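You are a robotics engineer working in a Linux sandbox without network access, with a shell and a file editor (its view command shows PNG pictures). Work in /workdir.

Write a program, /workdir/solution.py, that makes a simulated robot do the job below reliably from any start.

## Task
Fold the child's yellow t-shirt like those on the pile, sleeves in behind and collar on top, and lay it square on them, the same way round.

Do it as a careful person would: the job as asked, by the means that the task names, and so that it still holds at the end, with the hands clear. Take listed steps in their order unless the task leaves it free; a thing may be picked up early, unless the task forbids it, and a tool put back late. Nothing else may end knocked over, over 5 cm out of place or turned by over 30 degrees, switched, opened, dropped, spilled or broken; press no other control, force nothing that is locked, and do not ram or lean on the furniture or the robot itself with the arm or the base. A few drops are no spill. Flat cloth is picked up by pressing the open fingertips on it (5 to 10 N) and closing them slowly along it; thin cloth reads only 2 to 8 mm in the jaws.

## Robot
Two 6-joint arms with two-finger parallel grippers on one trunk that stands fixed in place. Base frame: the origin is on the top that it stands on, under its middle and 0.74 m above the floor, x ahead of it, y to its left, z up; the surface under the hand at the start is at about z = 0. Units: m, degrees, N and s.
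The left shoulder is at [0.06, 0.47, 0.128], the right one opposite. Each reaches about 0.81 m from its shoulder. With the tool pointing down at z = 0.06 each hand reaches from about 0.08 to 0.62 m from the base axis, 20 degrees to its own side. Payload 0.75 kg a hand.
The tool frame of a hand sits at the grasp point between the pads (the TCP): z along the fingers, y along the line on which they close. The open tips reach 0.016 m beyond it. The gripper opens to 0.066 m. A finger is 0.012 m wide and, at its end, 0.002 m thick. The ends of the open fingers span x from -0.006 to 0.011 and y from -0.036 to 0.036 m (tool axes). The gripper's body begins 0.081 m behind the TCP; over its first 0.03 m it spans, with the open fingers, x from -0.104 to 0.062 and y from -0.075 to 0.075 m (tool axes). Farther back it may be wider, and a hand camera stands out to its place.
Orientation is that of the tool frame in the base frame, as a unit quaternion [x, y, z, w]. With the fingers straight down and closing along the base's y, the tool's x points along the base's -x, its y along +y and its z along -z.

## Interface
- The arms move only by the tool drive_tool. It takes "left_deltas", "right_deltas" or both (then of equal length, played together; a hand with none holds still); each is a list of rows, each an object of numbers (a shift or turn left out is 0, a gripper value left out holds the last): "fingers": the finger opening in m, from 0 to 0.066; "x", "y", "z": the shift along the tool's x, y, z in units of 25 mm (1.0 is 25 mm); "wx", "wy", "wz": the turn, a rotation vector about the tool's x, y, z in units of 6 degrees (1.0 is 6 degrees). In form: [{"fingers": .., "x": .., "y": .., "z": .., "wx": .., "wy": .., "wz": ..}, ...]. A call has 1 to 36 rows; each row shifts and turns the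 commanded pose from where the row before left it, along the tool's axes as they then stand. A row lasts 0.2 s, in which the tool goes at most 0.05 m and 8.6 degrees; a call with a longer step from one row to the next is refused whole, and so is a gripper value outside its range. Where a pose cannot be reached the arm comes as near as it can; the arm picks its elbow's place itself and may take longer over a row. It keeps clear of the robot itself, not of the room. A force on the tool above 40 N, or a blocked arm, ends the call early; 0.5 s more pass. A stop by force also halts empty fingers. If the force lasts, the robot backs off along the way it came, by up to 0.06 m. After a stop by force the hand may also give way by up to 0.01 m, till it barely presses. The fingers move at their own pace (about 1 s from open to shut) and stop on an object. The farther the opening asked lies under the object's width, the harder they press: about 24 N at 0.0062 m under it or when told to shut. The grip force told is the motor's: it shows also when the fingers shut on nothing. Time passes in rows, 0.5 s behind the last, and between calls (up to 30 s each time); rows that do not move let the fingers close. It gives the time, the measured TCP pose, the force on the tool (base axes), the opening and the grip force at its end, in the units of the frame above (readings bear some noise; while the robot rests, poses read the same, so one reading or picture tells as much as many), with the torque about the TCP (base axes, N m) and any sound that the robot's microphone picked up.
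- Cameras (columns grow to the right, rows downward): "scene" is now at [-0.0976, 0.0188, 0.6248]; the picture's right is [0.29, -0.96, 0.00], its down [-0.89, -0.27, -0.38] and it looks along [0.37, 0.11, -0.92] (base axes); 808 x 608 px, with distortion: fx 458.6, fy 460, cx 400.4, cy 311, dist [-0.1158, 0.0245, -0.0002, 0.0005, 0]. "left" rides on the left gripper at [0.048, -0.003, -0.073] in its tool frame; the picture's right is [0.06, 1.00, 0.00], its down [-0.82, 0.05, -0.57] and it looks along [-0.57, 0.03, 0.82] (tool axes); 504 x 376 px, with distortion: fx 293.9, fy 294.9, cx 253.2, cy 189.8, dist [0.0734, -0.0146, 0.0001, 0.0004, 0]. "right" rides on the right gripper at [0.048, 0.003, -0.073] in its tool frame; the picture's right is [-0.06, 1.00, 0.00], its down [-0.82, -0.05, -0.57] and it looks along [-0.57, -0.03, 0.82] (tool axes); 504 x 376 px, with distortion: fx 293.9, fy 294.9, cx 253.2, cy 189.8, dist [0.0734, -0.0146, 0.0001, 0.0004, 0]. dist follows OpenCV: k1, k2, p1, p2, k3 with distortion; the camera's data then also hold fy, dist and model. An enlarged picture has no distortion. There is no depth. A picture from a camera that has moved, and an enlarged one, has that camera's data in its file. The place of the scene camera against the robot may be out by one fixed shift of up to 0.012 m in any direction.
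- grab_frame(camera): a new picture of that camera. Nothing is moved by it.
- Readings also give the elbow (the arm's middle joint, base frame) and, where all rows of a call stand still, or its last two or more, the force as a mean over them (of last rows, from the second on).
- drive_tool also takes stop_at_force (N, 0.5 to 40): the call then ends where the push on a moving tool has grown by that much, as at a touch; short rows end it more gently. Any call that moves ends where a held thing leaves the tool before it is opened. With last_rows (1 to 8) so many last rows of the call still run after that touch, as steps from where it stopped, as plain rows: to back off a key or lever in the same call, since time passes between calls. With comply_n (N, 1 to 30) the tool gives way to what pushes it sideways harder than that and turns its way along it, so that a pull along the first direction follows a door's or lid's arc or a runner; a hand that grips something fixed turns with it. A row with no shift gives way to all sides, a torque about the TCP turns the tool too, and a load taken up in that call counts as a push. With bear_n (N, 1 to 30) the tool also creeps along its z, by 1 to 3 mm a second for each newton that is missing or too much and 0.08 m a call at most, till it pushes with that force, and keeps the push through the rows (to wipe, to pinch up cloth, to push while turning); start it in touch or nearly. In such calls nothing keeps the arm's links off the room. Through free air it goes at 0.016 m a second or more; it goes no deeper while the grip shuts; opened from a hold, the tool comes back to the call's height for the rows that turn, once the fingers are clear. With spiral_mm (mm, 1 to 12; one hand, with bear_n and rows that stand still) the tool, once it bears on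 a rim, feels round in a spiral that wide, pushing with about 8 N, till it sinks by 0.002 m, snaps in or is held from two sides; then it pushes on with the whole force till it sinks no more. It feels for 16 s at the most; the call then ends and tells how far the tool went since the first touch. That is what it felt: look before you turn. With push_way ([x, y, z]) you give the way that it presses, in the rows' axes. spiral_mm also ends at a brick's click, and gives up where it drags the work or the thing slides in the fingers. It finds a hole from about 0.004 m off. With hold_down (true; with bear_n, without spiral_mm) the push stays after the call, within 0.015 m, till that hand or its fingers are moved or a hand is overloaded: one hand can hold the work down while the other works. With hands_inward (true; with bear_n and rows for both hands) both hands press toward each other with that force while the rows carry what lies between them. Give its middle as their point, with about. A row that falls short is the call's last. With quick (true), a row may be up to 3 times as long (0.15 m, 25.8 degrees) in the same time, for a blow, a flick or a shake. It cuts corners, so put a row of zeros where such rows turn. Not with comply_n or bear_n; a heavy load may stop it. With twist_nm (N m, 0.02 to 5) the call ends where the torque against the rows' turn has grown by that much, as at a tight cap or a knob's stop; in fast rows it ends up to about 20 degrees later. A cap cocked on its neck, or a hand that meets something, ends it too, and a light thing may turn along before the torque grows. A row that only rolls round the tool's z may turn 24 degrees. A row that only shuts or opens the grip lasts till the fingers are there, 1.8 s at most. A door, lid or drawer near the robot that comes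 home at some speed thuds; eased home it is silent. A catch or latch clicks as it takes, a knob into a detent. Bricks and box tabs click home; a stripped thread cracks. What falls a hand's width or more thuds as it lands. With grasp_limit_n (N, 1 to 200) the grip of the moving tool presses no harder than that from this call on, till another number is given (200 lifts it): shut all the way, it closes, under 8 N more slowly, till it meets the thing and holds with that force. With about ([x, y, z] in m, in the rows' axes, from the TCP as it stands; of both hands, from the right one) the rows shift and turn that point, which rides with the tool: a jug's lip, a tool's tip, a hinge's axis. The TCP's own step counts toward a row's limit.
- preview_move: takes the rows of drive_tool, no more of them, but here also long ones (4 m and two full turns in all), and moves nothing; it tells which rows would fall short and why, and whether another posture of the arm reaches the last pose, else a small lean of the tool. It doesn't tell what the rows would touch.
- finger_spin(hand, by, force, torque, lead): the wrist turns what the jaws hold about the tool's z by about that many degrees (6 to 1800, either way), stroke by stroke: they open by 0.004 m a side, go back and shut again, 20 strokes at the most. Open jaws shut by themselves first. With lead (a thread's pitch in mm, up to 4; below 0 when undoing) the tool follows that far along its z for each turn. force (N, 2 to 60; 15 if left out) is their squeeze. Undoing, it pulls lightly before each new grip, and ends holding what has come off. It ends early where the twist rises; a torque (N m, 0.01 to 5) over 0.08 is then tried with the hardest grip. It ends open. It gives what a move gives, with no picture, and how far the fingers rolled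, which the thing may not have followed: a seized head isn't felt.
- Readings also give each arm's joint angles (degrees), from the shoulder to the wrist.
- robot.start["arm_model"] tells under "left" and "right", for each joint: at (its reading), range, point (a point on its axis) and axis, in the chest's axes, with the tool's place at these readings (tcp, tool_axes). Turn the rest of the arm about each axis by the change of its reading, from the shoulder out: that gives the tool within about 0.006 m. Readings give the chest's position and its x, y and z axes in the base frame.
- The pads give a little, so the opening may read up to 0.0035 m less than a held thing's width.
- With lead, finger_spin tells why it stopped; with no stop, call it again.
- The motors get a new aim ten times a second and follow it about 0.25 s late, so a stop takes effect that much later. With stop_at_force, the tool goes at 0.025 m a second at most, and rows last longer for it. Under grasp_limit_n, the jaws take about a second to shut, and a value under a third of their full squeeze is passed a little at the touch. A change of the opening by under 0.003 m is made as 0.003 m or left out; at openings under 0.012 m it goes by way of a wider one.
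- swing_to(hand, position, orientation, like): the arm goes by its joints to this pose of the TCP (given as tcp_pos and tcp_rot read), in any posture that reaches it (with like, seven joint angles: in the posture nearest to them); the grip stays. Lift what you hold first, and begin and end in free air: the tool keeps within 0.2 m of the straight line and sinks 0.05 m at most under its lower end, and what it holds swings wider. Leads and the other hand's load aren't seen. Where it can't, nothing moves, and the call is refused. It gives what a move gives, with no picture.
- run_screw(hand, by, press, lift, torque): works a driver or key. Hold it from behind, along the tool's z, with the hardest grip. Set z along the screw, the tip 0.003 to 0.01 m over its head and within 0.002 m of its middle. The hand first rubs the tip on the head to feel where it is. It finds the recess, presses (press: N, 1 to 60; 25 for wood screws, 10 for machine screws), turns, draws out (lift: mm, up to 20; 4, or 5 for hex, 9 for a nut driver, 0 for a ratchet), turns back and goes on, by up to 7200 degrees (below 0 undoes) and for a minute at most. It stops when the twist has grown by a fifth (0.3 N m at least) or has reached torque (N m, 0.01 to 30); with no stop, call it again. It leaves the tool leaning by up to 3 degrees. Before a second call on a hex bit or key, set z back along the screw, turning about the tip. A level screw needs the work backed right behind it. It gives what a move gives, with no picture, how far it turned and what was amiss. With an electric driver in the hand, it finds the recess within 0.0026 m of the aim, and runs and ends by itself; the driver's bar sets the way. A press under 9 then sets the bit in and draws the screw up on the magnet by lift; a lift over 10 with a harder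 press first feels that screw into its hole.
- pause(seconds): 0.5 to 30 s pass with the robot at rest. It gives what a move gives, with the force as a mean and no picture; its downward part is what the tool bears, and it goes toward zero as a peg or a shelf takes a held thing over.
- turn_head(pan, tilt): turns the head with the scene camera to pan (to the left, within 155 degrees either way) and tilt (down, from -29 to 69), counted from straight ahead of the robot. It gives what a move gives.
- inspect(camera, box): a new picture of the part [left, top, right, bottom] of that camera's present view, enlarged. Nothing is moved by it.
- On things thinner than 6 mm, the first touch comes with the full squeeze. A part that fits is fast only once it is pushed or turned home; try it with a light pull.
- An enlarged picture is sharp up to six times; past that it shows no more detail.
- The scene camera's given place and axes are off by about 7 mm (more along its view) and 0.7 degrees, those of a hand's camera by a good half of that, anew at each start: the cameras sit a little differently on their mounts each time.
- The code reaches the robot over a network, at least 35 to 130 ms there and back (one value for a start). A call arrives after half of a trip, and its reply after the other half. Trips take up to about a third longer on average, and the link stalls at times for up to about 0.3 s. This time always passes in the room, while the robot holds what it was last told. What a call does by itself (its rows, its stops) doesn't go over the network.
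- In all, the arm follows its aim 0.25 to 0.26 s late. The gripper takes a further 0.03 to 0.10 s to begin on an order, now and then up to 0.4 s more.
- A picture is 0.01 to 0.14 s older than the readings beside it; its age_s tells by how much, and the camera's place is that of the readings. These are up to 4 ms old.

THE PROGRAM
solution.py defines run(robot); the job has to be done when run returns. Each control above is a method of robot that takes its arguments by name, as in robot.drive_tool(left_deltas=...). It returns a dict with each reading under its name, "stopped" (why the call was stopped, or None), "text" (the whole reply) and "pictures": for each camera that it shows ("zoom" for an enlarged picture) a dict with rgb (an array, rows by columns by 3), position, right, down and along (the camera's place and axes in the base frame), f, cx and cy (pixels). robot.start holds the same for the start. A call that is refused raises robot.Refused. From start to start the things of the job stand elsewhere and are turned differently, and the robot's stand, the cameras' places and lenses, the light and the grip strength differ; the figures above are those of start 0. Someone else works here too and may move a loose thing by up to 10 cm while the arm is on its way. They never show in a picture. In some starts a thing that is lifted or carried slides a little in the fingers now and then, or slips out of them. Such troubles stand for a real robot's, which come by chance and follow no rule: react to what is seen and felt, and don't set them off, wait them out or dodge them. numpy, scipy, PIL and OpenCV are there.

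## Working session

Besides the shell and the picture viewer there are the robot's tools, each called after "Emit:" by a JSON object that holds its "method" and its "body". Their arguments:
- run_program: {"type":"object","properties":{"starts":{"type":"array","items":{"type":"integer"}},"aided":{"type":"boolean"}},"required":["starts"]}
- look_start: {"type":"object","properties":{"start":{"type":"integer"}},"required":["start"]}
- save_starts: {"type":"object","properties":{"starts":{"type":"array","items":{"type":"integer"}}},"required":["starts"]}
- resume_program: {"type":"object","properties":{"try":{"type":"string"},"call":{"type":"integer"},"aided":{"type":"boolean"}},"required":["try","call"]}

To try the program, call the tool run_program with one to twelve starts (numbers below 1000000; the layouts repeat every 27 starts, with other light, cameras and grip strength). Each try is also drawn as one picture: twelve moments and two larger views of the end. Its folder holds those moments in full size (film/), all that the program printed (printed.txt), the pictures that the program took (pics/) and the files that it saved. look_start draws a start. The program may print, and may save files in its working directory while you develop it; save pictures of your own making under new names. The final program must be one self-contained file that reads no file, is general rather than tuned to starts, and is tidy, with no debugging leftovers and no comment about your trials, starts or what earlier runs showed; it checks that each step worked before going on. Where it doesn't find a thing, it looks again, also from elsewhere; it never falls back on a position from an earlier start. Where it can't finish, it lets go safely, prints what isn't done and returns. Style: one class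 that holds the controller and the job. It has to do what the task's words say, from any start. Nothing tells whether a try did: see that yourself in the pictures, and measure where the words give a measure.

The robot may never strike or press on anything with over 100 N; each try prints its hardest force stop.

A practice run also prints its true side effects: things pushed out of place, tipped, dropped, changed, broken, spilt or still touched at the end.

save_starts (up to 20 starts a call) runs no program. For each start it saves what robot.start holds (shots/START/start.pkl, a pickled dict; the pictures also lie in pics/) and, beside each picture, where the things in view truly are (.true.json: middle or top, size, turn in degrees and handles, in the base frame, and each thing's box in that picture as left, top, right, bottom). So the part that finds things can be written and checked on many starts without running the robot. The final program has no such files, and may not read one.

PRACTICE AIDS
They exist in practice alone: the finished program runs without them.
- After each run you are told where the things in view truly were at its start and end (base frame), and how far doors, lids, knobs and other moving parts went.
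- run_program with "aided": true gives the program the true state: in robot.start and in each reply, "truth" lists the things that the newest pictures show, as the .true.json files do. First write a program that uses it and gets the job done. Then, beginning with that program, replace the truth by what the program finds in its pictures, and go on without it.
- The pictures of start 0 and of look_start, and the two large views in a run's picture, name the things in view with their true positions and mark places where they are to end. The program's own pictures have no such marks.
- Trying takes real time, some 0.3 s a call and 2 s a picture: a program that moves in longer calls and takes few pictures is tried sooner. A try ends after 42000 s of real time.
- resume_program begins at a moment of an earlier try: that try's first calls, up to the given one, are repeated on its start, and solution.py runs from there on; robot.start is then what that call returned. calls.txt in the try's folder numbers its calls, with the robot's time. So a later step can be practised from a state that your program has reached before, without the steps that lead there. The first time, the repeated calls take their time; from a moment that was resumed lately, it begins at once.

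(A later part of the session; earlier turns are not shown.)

View /workdir/runs/122_start792/film.png

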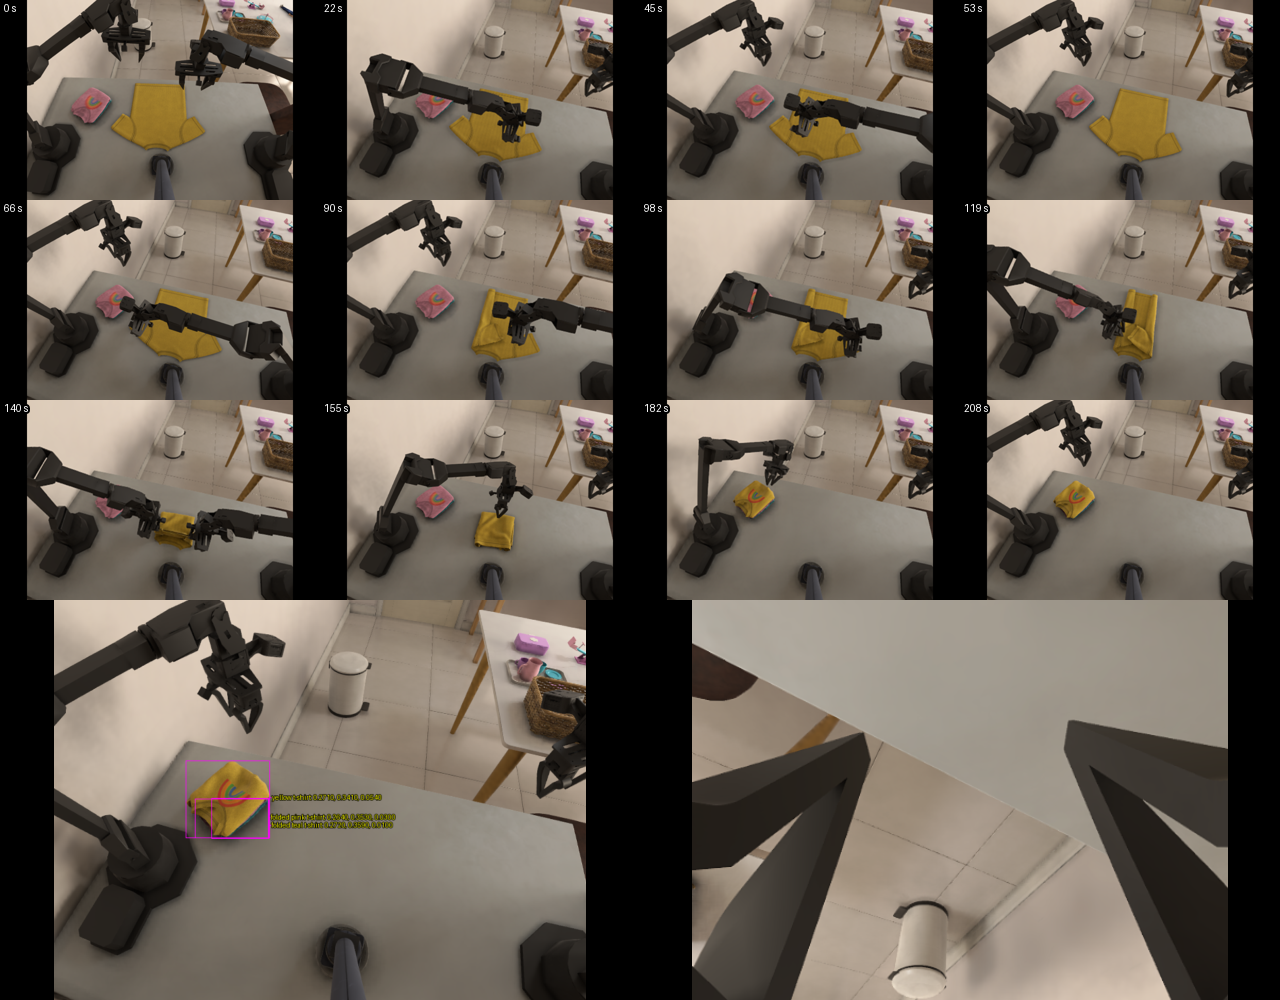

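```bash
cd /workdir/dev && cat edges.py && cat un.py && cat tidyseq.py && cat > /tmp/t122.txt <<'E'
{792:((264,353),60,(271,341),(188,372),(173,348),(223,447)),
793:((279,386),71,(288,383),(196,399),(194,365),(237,464)),
794:((259,346),111,(271,351),(180,326),(199,303),(195,368))}
E
python3 tidyseq.py 122; python3 un.py 122; python3 edges.py 122 /tmp/t122.txt
```

```text
"""edges.py run truthfile: overhead outline anchored at the true neck point, against the true pile"""
import sys,glob,json;sys.path.insert(0,'/workdir/dev')
from core import *;from mont import mont
run=sys.argv[1];T=eval(open(sys.argv[2]).read())
def load(f):
    s=json.load(open(f[:-4]+'.json'));rgb=cv2.imread(f)[:,:,::-1].copy()
    lens=np.array([[s["f"],0,s["cx"]],[0,s.get("fy",s["f"]),s["cy"]],[0,0,1]]);ax=Rotation.from_matrix(np.transpose([s["right"],s["down"],s["along"]])).as_matrix()
    return dict(camera='scene',rgb=rgb,lens=lens,dist=np.array(s.get('dist',np.zeros(5)),float),given=(np.array(s['position']),ax),hinges=None)
j=ShirtFolder.__new__(ShirtFolder);j.mount_error=dict(scene=np.zeros(6));ims=[]
for n,(pile,yaw,mid,neck,h1,h2) in T.items():
    d=f'/workdir/runs/{run}_start{n}';v=load(sorted(glob.glob(d+'/pics/*_left.png'))[-1]);m=j.cloth(v,.057)
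    pile,mid,neck,h1,h2=(np.r_[p,0]/1e3 for p in(pile,mid,neck,h1,h2));A=heading(yaw-90);B=np.cross(UP,A)
    j.along=A;r=j.measure_folded(m);P=GRID[m]-r['centre'];u,w=P@r['along'],P@r['across']
    tips=[w[(s*w>0)][np.argmin(u[s*w>0])] for s in(1,-1)];wn=np.mean(tips);seen=r['centre']+wn*r['across']+u[abs(w-wn)<.002].min()*r['along']
    out=[]
    for rot in (0,bearing(mid-neck)-bearing(GRID[m].mean(0)-seen)):
        Q=(GRID[m]-seen)@turn(np.radians(rot)*UP).T+neck-pile;a,b=Q@A*1e3,Q@B*1e3
        out.append(f"collar {a.min()+89:+.0f} fold {a.max()-89:+.0f} right {b.min()+81.5:+.0f} left {b.max()-81.5:+.0f} twist {bearing(r['along'])+rot-yaw+90:+.0f}")
    print(n,' | '.join(out),f"| jut {r['jut']*1e3:.0f} neck off {wn*1e3:+.0f} hem across {(h1-pile)@B*1e3:+.0f},{(h2-pile)@B*1e3:+.0f} along {(h1-pile)@A*1e3:+.0f},{(h2-pile)@A*1e3:+.0f}")
    s=load(sorted(glob.glob(d+'/pics/*_scene.png'))[-1]);x,y=j.project(s,pile+.04*UP).astype(int)
    im=cv2.resize(np.ascontiguousarray(s['rgb'][y-75:y+75,x-90:x+90,::-1]),(396,330),interpolation=cv2.INTER_CUBIC);cv2.putText(im,str(n),(4,16),0,.55,(255,255,255),1,cv2.LINE_AA);ims.append(im)
mont(ims,4,396)
"""un.py run [what]: montage from the program's own pictures (unaided runs)"""
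import sys,glob,json,os;sys.path.insert(0,'/workdir/dev')
from core import *;from mont import mont
run=sys.argv[1];what=sys.argv[2] if sys.argv[2:] else 'over'
D=sorted(glob.glob(f'/workdir/runs/{run}_start*'),key=lambda d:int(d.split('start')[-1]))
def load(f):
    s=json.load(open(f[:-4]+'.json'));rgb=cv2.imread(f)[:,:,::-1].copy()
    lens=np.array([[s["f"],0,s["cx"]],[0,s.get("fy",s["f"]),s["cy"]],[0,0,1]]);ax=Rotation.from_matrix(np.transpose([s["right"],s["down"],s["along"]])).as_matrix()
    return dict(camera='scene',rgb=rgb,lens=lens,dist=np.array(s.get('dist',np.zeros(5)),float),given=(np.array(s['position']),ax),hinges=None)
j=ShirtFolder.__new__(ShirtFolder);j.mount_error=dict(scene=np.zeros(6));ims=[]
for d in D:
    n=d.split('start')[-1]
    if what=='over':
        f=sorted(glob.glob(d+'/pics/*_left.png'))[-1];v=load(f);m=j.cloth(v,.057)
        (cx,cy),sz,an=cv2.minAreaRect(GRID[m][:,:2].astype(np.float32));an=(an+45)%90-45
        A=heading(an);B=np.cross(UP,A);res=.0007;N=380;g=(N/2-np.arange(N))*res;P=np.array([cx,cy,.057])+g[:,None,None]*A+g[None,:,None]*B
        uv=j.project(v,P).astype(np.float32);im=cv2.remap(np.ascontiguousarray(v['rgb'][:,:,::-1]),uv[...,0],uv[...,1],cv2.INTER_CUBIC)
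        cv2.rectangle(im,(int(N/2-.0815/res),int(N/2-.089/res)),(int(N/2+.0815/res),int(N/2+.089/res)),(255,0,0))
        L,W=np.ptp(GRID[m]@A)*1e3,np.ptp(GRID[m]@B)*1e3;t=f"{n} {L:.0f}x{W:.0f} fill {m.sum()/L/W:.2f}";print(t,f'ang {an:.0f}')
    else:
        f=sorted(glob.glob(d+'/pics/*_zoom.png'))[int(what)];im=cv2.resize(cv2.imread(f),(400,300),interpolation=cv2.INTER_AREA);t=n
    cv2.putText(im,t,(4,16),0,.55,(255,255,255),1,cv2.LINE_AA);ims.append(im)
mont(ims,4,ims[0].shape[1],'/workdir/m_un.png')
"""tidyseq.py run [starts]: every overhead view of the laid shirt"""
from sh import *
ims=[]
for d in sorted(glob.glob(f'/workdir/runs/{sys.argv[1]}_start*')):
    if sys.argv[2:] and d.split('start')[-1] not in sys.argv[2:]: continue
    r0=None
    for f in sorted(glob.glob(d+'/pics/*_left.png'))[9:]:
        v=load(f);m=j.cloth(v,.053);j.along=heading(bearing(v['given'][1][:,1])+180);j.along*=np.sign(j.along[0]);r=j.measure_folded(m);e=np.array(j.collar_ends(r))*1e3;r0=r0 or r
        g=(108-np.arange(216))*.001;uv=j.project(v,r0['centre']+.053*UP+g[:,None,None]*r0['along']+g[None,:,None]*r0['across']).astype(np.float32)
        im=cv2.remap(np.ascontiguousarray(v['rgb'][:,:,::-1]),uv[...,0],uv[...,1],cv2.INTER_CUBIC)
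        cv2.putText(im,f"{d.split('start')[-1]} {np.ptp(e):.0f} {e.mean():.0f} {r['length']*1e3:.0f}x{r['width']*1e3:.0f} j{r['jut']*1e3:.0f}",(2,12),0,.42,(255,255,255),1,cv2.LINE_AA);ims.append(im)
mont(ims,6,216)
792 180x159 fill 0.89 ang -27
793 189x164 fill 0.86 ang -12
794 183x151 fill 0.88 ang 18
792 collar +1 fold +6 right -4 left -7 twist +2 | collar +3 fold +6 right -6 left -10 twist -0 | jut 2 neck off -14 hem across -50,+61 along -76,-83
793 collar -10 fold +8 right -1 left +5 twist +9 | collar -9 fold +8 right -2 left +2 twist +7 | jut 7 neck off -4 hem across -48,+60 along -74,-65
794 collar -5 fold +1 right +2 left -9 twist -2 | collar -3 fold +2 right +7 left -5 twist +0 | jut 2 neck off +10 hem across -19,+43 along -71,-52
```

View /workdir/m_un.png

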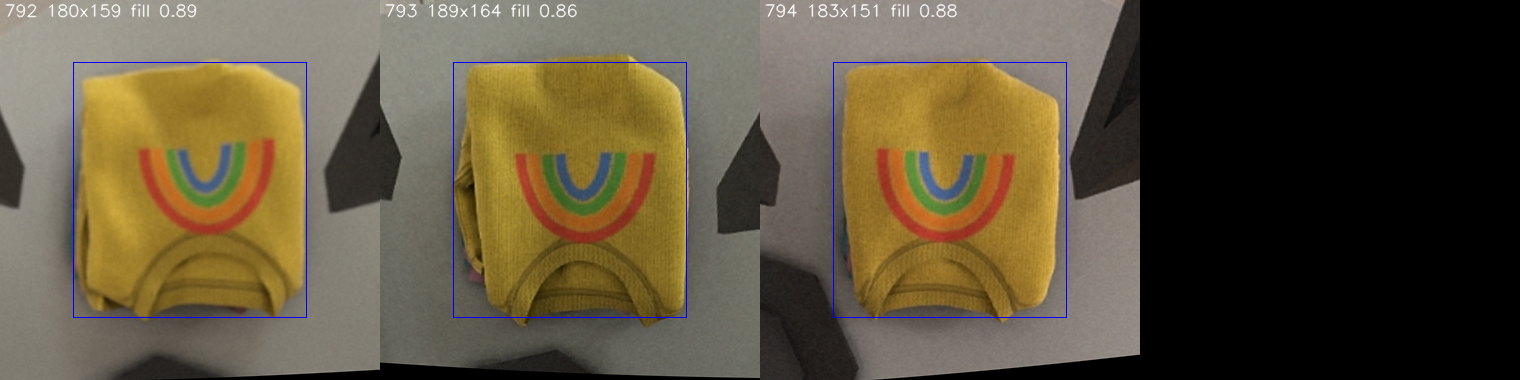

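View /workdir/m.png

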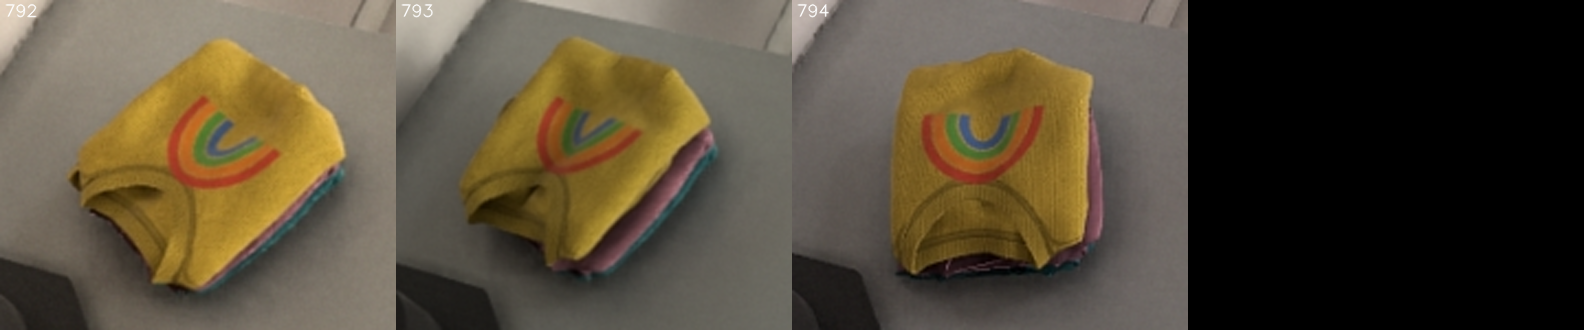

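```bash
cd /workdir && grep -n -i -E "open\(|imwrite|imread|pickle|truth|json|debug|trial|start [0-9]|print\(" solution.py; sed -n 1,60p solution.py; tail -n 130 solution.py
```

```text
387:    def footprint(self, view, mask, *heights):
424:        mask = patches(bridged(self.footprint(view, self.yellow(view["rgb"]), *heights), 5))[0]
512:        cells = self.footprint(view, binary_fill_holes(self.coloured(view)), RIM * top)
538:        seen = self.footprint(view, self.coloured(view) & alike, RIM * pile["top"])
943:                print(f"Stopped: {trouble}. Not done: {', '.join(name for name, _ in steps[index:])}.")
947:            print("The shirt lies folded on the pile.")
949:            print(f"The shirt lies on the pile, but is not folded neatly: {trouble}.")
"""Folds the yellow t-shirt like those on the pile and lays it square on top of them.

The shirt lies face down. Its sides are folded in and its hem is brought over to the shoulders. The packet is
then lifted by its fold, turned round as it hangs, laid out chest up on the pile, and tidied.
"""
from contextlib import suppress

import cv2
import numpy as np
from scipy.ndimage import binary_fill_holes, map_coordinates
from scipy.optimize import least_squares
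from scipy.spatial.transform import Rotation

HANDS = ("left", "right")
SIDES = {"left": 1, "right": -1}
UP = np.array([0.0, 0.0, 1.0])
LEVEL = np.array([1.0, 1.0, 0.0])
TIP = np.array([0.0, 0.0, 0.016])       # fingertips in the tool frame
OPEN = 0.066
HEAD_POSES = ((15, 56), (0, 60), (30, 52), (-20, 56), (15, 45))     # pan and tilt to look from
GRID = np.stack(np.meshgrid(np.arange(0.0, 0.6, 0.001), np.arange(-0.45, 0.65, 0.001), 0.0,
                            indexing="ij"), -1)[:, :, 0]            # the table in millimetre cells

FLAT_Z, STRIP_Z, PACKET_Z = 0.002, 0.008, 0.015     # height of the shirt's outline: open, sides in, halved
RIM = 0.7                               # height of the pile's outline, as a part of its whole height
ROUNDING = 0.007                        # the pile is this much larger than its outline seems
SLEEVE_SLACK = 0.09                     # a sleeve is carried this much short of its mirror image, then drawn on
CREASE_BULGE = 0.001                    # a side's crease eases outward by this much when the sleeve is let go
HEM_INSET, SIDE_INSET = 0.010, 0.016    # where the hem's corners are pinched
HEM_ROLL = 88                           # degrees outward that the wrists can face all the way to the shoulders
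FOLD_ALLOWANCE = 0.016                  # the chest half gets this much more than half of the length
HEM_OFFSET = 0.004                      # the hem goes this far left, as the halves shear when they are laid out
SCOOP_TILT, SCOOP_OPENING = 25, 0.063   # the fingers as they take the packet by its fold
DRAG = 0.028                            # the collar lands this far short of its place, so that drawing smooths it
LAYING_SKEW = 2.0                       # degrees that the laying path bears right, against the hanging cloth's twist
CLEAR_COLLAR, FLAT_COLLAR = 0.6, 0.78   # the part of its width that a collar spans if both ends show, and if it is flat
BASE_RADIUS = 0.124                     # the room that the left arm's base takes up, with some to spare
EDGE_TOLERANCE, JUT_TOLERANCE, COLLAR_TOLERANCE, TWIST_TOLERANCE = 0.025, 0.015, 0.015, 12


def heading(degrees):
    return np.array([np.cos(np.radians(degrees)), np.sin(np.radians(degrees)), 0.0])


def bearing(vector):
    return np.degrees(np.arctan2(vector[1], vector[0]))


def turn(rotvec):
    return cv2.Rodrigues(np.asarray(rotvec, float))[0]


def rotvec(matrix):
    return Rotation.from_matrix(matrix).as_rotvec()


def fingers_down(yaw, tilt=0.0, toward=0.0):
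    """Tool axes: the hand camera faces the heading yaw, the fingers lean by tilt to the heading toward."""
    return turn(np.radians(tilt) * heading(toward - 90)) @ turn(np.radians(yaw) * UP) @ np.diag([-1.0, 1.0, -1.0])

        self.park(["left"])

    def view_stack(self):
        """Looks straight down on the pile with the hand's camera; gives the rectangle of the shirt on it."""
        yaw = bearing(self.pile["along"])
        above = self.pile["centre"] - 0.015 * heading(yaw) + (self.pile["top"] + 0.24) * UP
        self.move({"left": (above, fingers_down(yaw, 20, yaw + 180), OPEN)}, 0.04)
        mask = self.cloth(self.picture("left"), self.pile["top"] + PACKET_Z)
        self.park(["left"])
        require(mask.sum() > 8000, "the shirt is not seen on the pile")
        return self.measure_folded(mask)

    def size_gap(self, folded):
        """By how much the folded shirt differs from the pile in length and in width."""
        return np.abs([folded[extent] - self.pile[extent] - ROUNDING for extent in ("length", "width")])

    def misplacement(self):
        """How far the laid shirt's edges and heading are from the pile's, as a part of what is allowed."""
        offset = np.abs([(self.laid["centre"] - self.pile["centre"]) @ self.pile[way] for way in ("along", "across")])
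        twist = np.degrees(np.arccos(min(self.laid["along"] @ self.pile["along"], 1.0)))
        return max((offset + self.size_gap(self.laid) / 2).max() / EDGE_TOLERANCE, twist / TWIST_TOLERANCE)

    def stack(self):
        """Lays the packet on the pile. Once let go it stays there, since scooping it up would shove the pile."""
        if not self.stacked:
            packet = self.measure_folded(self.look(PACKET_Z))
            require(self.size_gap(packet).max() < 0.035, "the shirt no longer lies folded")
            self.take_packet(packet)
            self.bring_over_pile(packet["length"])
            self.lay_packet(packet["length"])
        require(not self.pile_moved(), "the pile was moved")
        self.laid = self.view_stack()

    # ---------------------------------------------------------------- tidying it

    def rest_on_shoulders(self, aside, height, opening):
        """Sets the fingertips lightly on the laid shirt's collar end, this far left of its middle."""
        require(not self.pile_moved(), "the pile was moved")
        laid, yaw = self.laid, bearing(self.pile["along"])
        spot = laid["collar"] + 0.04 * laid["along"] + aside * laid["across"] + (self.pile["top"] + height) * UP
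        self.move({"left": (spot + 0.06 * UP, fingers_down(yaw, 30, yaw + 180), opening)}, 0.04)
        self.settle(["left"])
        self.shift(["left"], -0.06 * UP, 0.015)

    def slide_fingers(self, first, last, rows):
        self.follow({"left": [(*self.goal["left"], opening) for opening in np.linspace(first, last, rows)]})

    def spread_and_look(self, first, last):
        """Opens the fingers slowly on the cloth, which strokes it flat, and views the result."""
        self.slide_fingers(first, last, 7)
        self.shift(["left"], 0.06 * UP)
        self.laid = self.view_stack()

    def centre_collar(self, offset):
        """Draws the chest half by its shoulder over the lower half, which shows beside it."""
        side, along, across = -np.sign(offset), self.pile["along"], self.pile["across"]
        aside = (self.laid["collar"] - self.pile["collar"]) @ across + 0.01 * side
        away = max(self.clear_of_base(0.0, aside) - self.clear_of_base(0.0), 0.003)
        self.rest_on_shoulders(offset + 0.055 * side, 0.012, 0.03)
        self.slide_fingers(0.0225, 0.0, 4)
        self.shut(["left"])
        if self.state["left_opening"] < 0.006:          # with more in the jaws, both halves would come along
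            self.shift(["left"], 0.022 * UP + away * along, 0.012)
            self.shift(["left"], 0.02 * side * across, 0.008)
            self.shift(["left"], -0.02 * UP, 0.012)
        self.release(["left"], 0.014)
        self.spread_and_look(0.02, 0.056)

    def smooth_collar(self, offset):
        self.rest_on_shoulders(offset, 0.016, 0.02)
        self.spread_and_look(0.026, OPEN)

    def collar_state(self):
        """The laid shirt's collar: its span as a part of its spread width, and how far it lies left of the middle."""
        ends = self.collar_ends(self.laid)
        return np.ptp(ends) / self.collar_width, np.mean(ends)

    def tidy(self):
        """Strokes the laid shirt flat, and goes on correcting while its collar is off centre or rucked."""
        for strokes in range(3):
            span, offset = self.collar_state()
            if span > CLEAR_COLLAR and abs(offset) > COLLAR_TOLERANCE:
                self.centre_collar(offset)
            elif span < FLAT_COLLAR or not strokes:
                self.smooth_collar(offset)
            else:
                return

    # ---------------------------------------------------------------- the job

    def check_neatness(self):
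        span, offset = self.collar_state()
        require(self.size_gap(self.laid).max() < EDGE_TOLERANCE, "its size differs from that of the other shirts")
        require(self.laid["jut"] < JUT_TOLERANCE, "some of its cloth sticks out")
        require(span > FLAT_COLLAR, "its collar is rucked")
        require(abs(offset) < COLLAR_TOLERANCE, "its collar is not in the middle")
        require(self.misplacement() < 1, "its edges are not in line with those of the other shirts")

    def attempt(self, step):
        """Does a step of the job, backing out and looking anew when it goes wrong."""
        for tries_left in (2, 1, 0):
            try:
                return step()
            except self.troubles:
                self.back_out()
                if not tries_left:
                    raise

    def run(self):
        steps = [("finding the shirt and the pile", self.survey),
                 ("folding the left side in", lambda: self.fold_side("right", 0.018)),
                 ("folding the right side in", lambda: self.fold_side("left", 0.021)),
                 ("folding the shirt in half", self.fold_in_half),
                 ("laying it square on the pile", self.stack),
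                 ("tidying it", self.tidy)]
        for index, (_, step) in enumerate(steps):
            try:
                self.attempt(step)
            except self.troubles as trouble:
                print(f"Stopped: {trouble}. Not done: {', '.join(name for name, _ in steps[index:])}.")
                return
        try:
            self.check_neatness()
            print("The shirt lies folded on the pile.")
        except self.troubles as trouble:
            print(f"The shirt lies on the pile, but is not folded neatly: {trouble}.")


def run(robot):
    ShirtFolder(robot).run()
```

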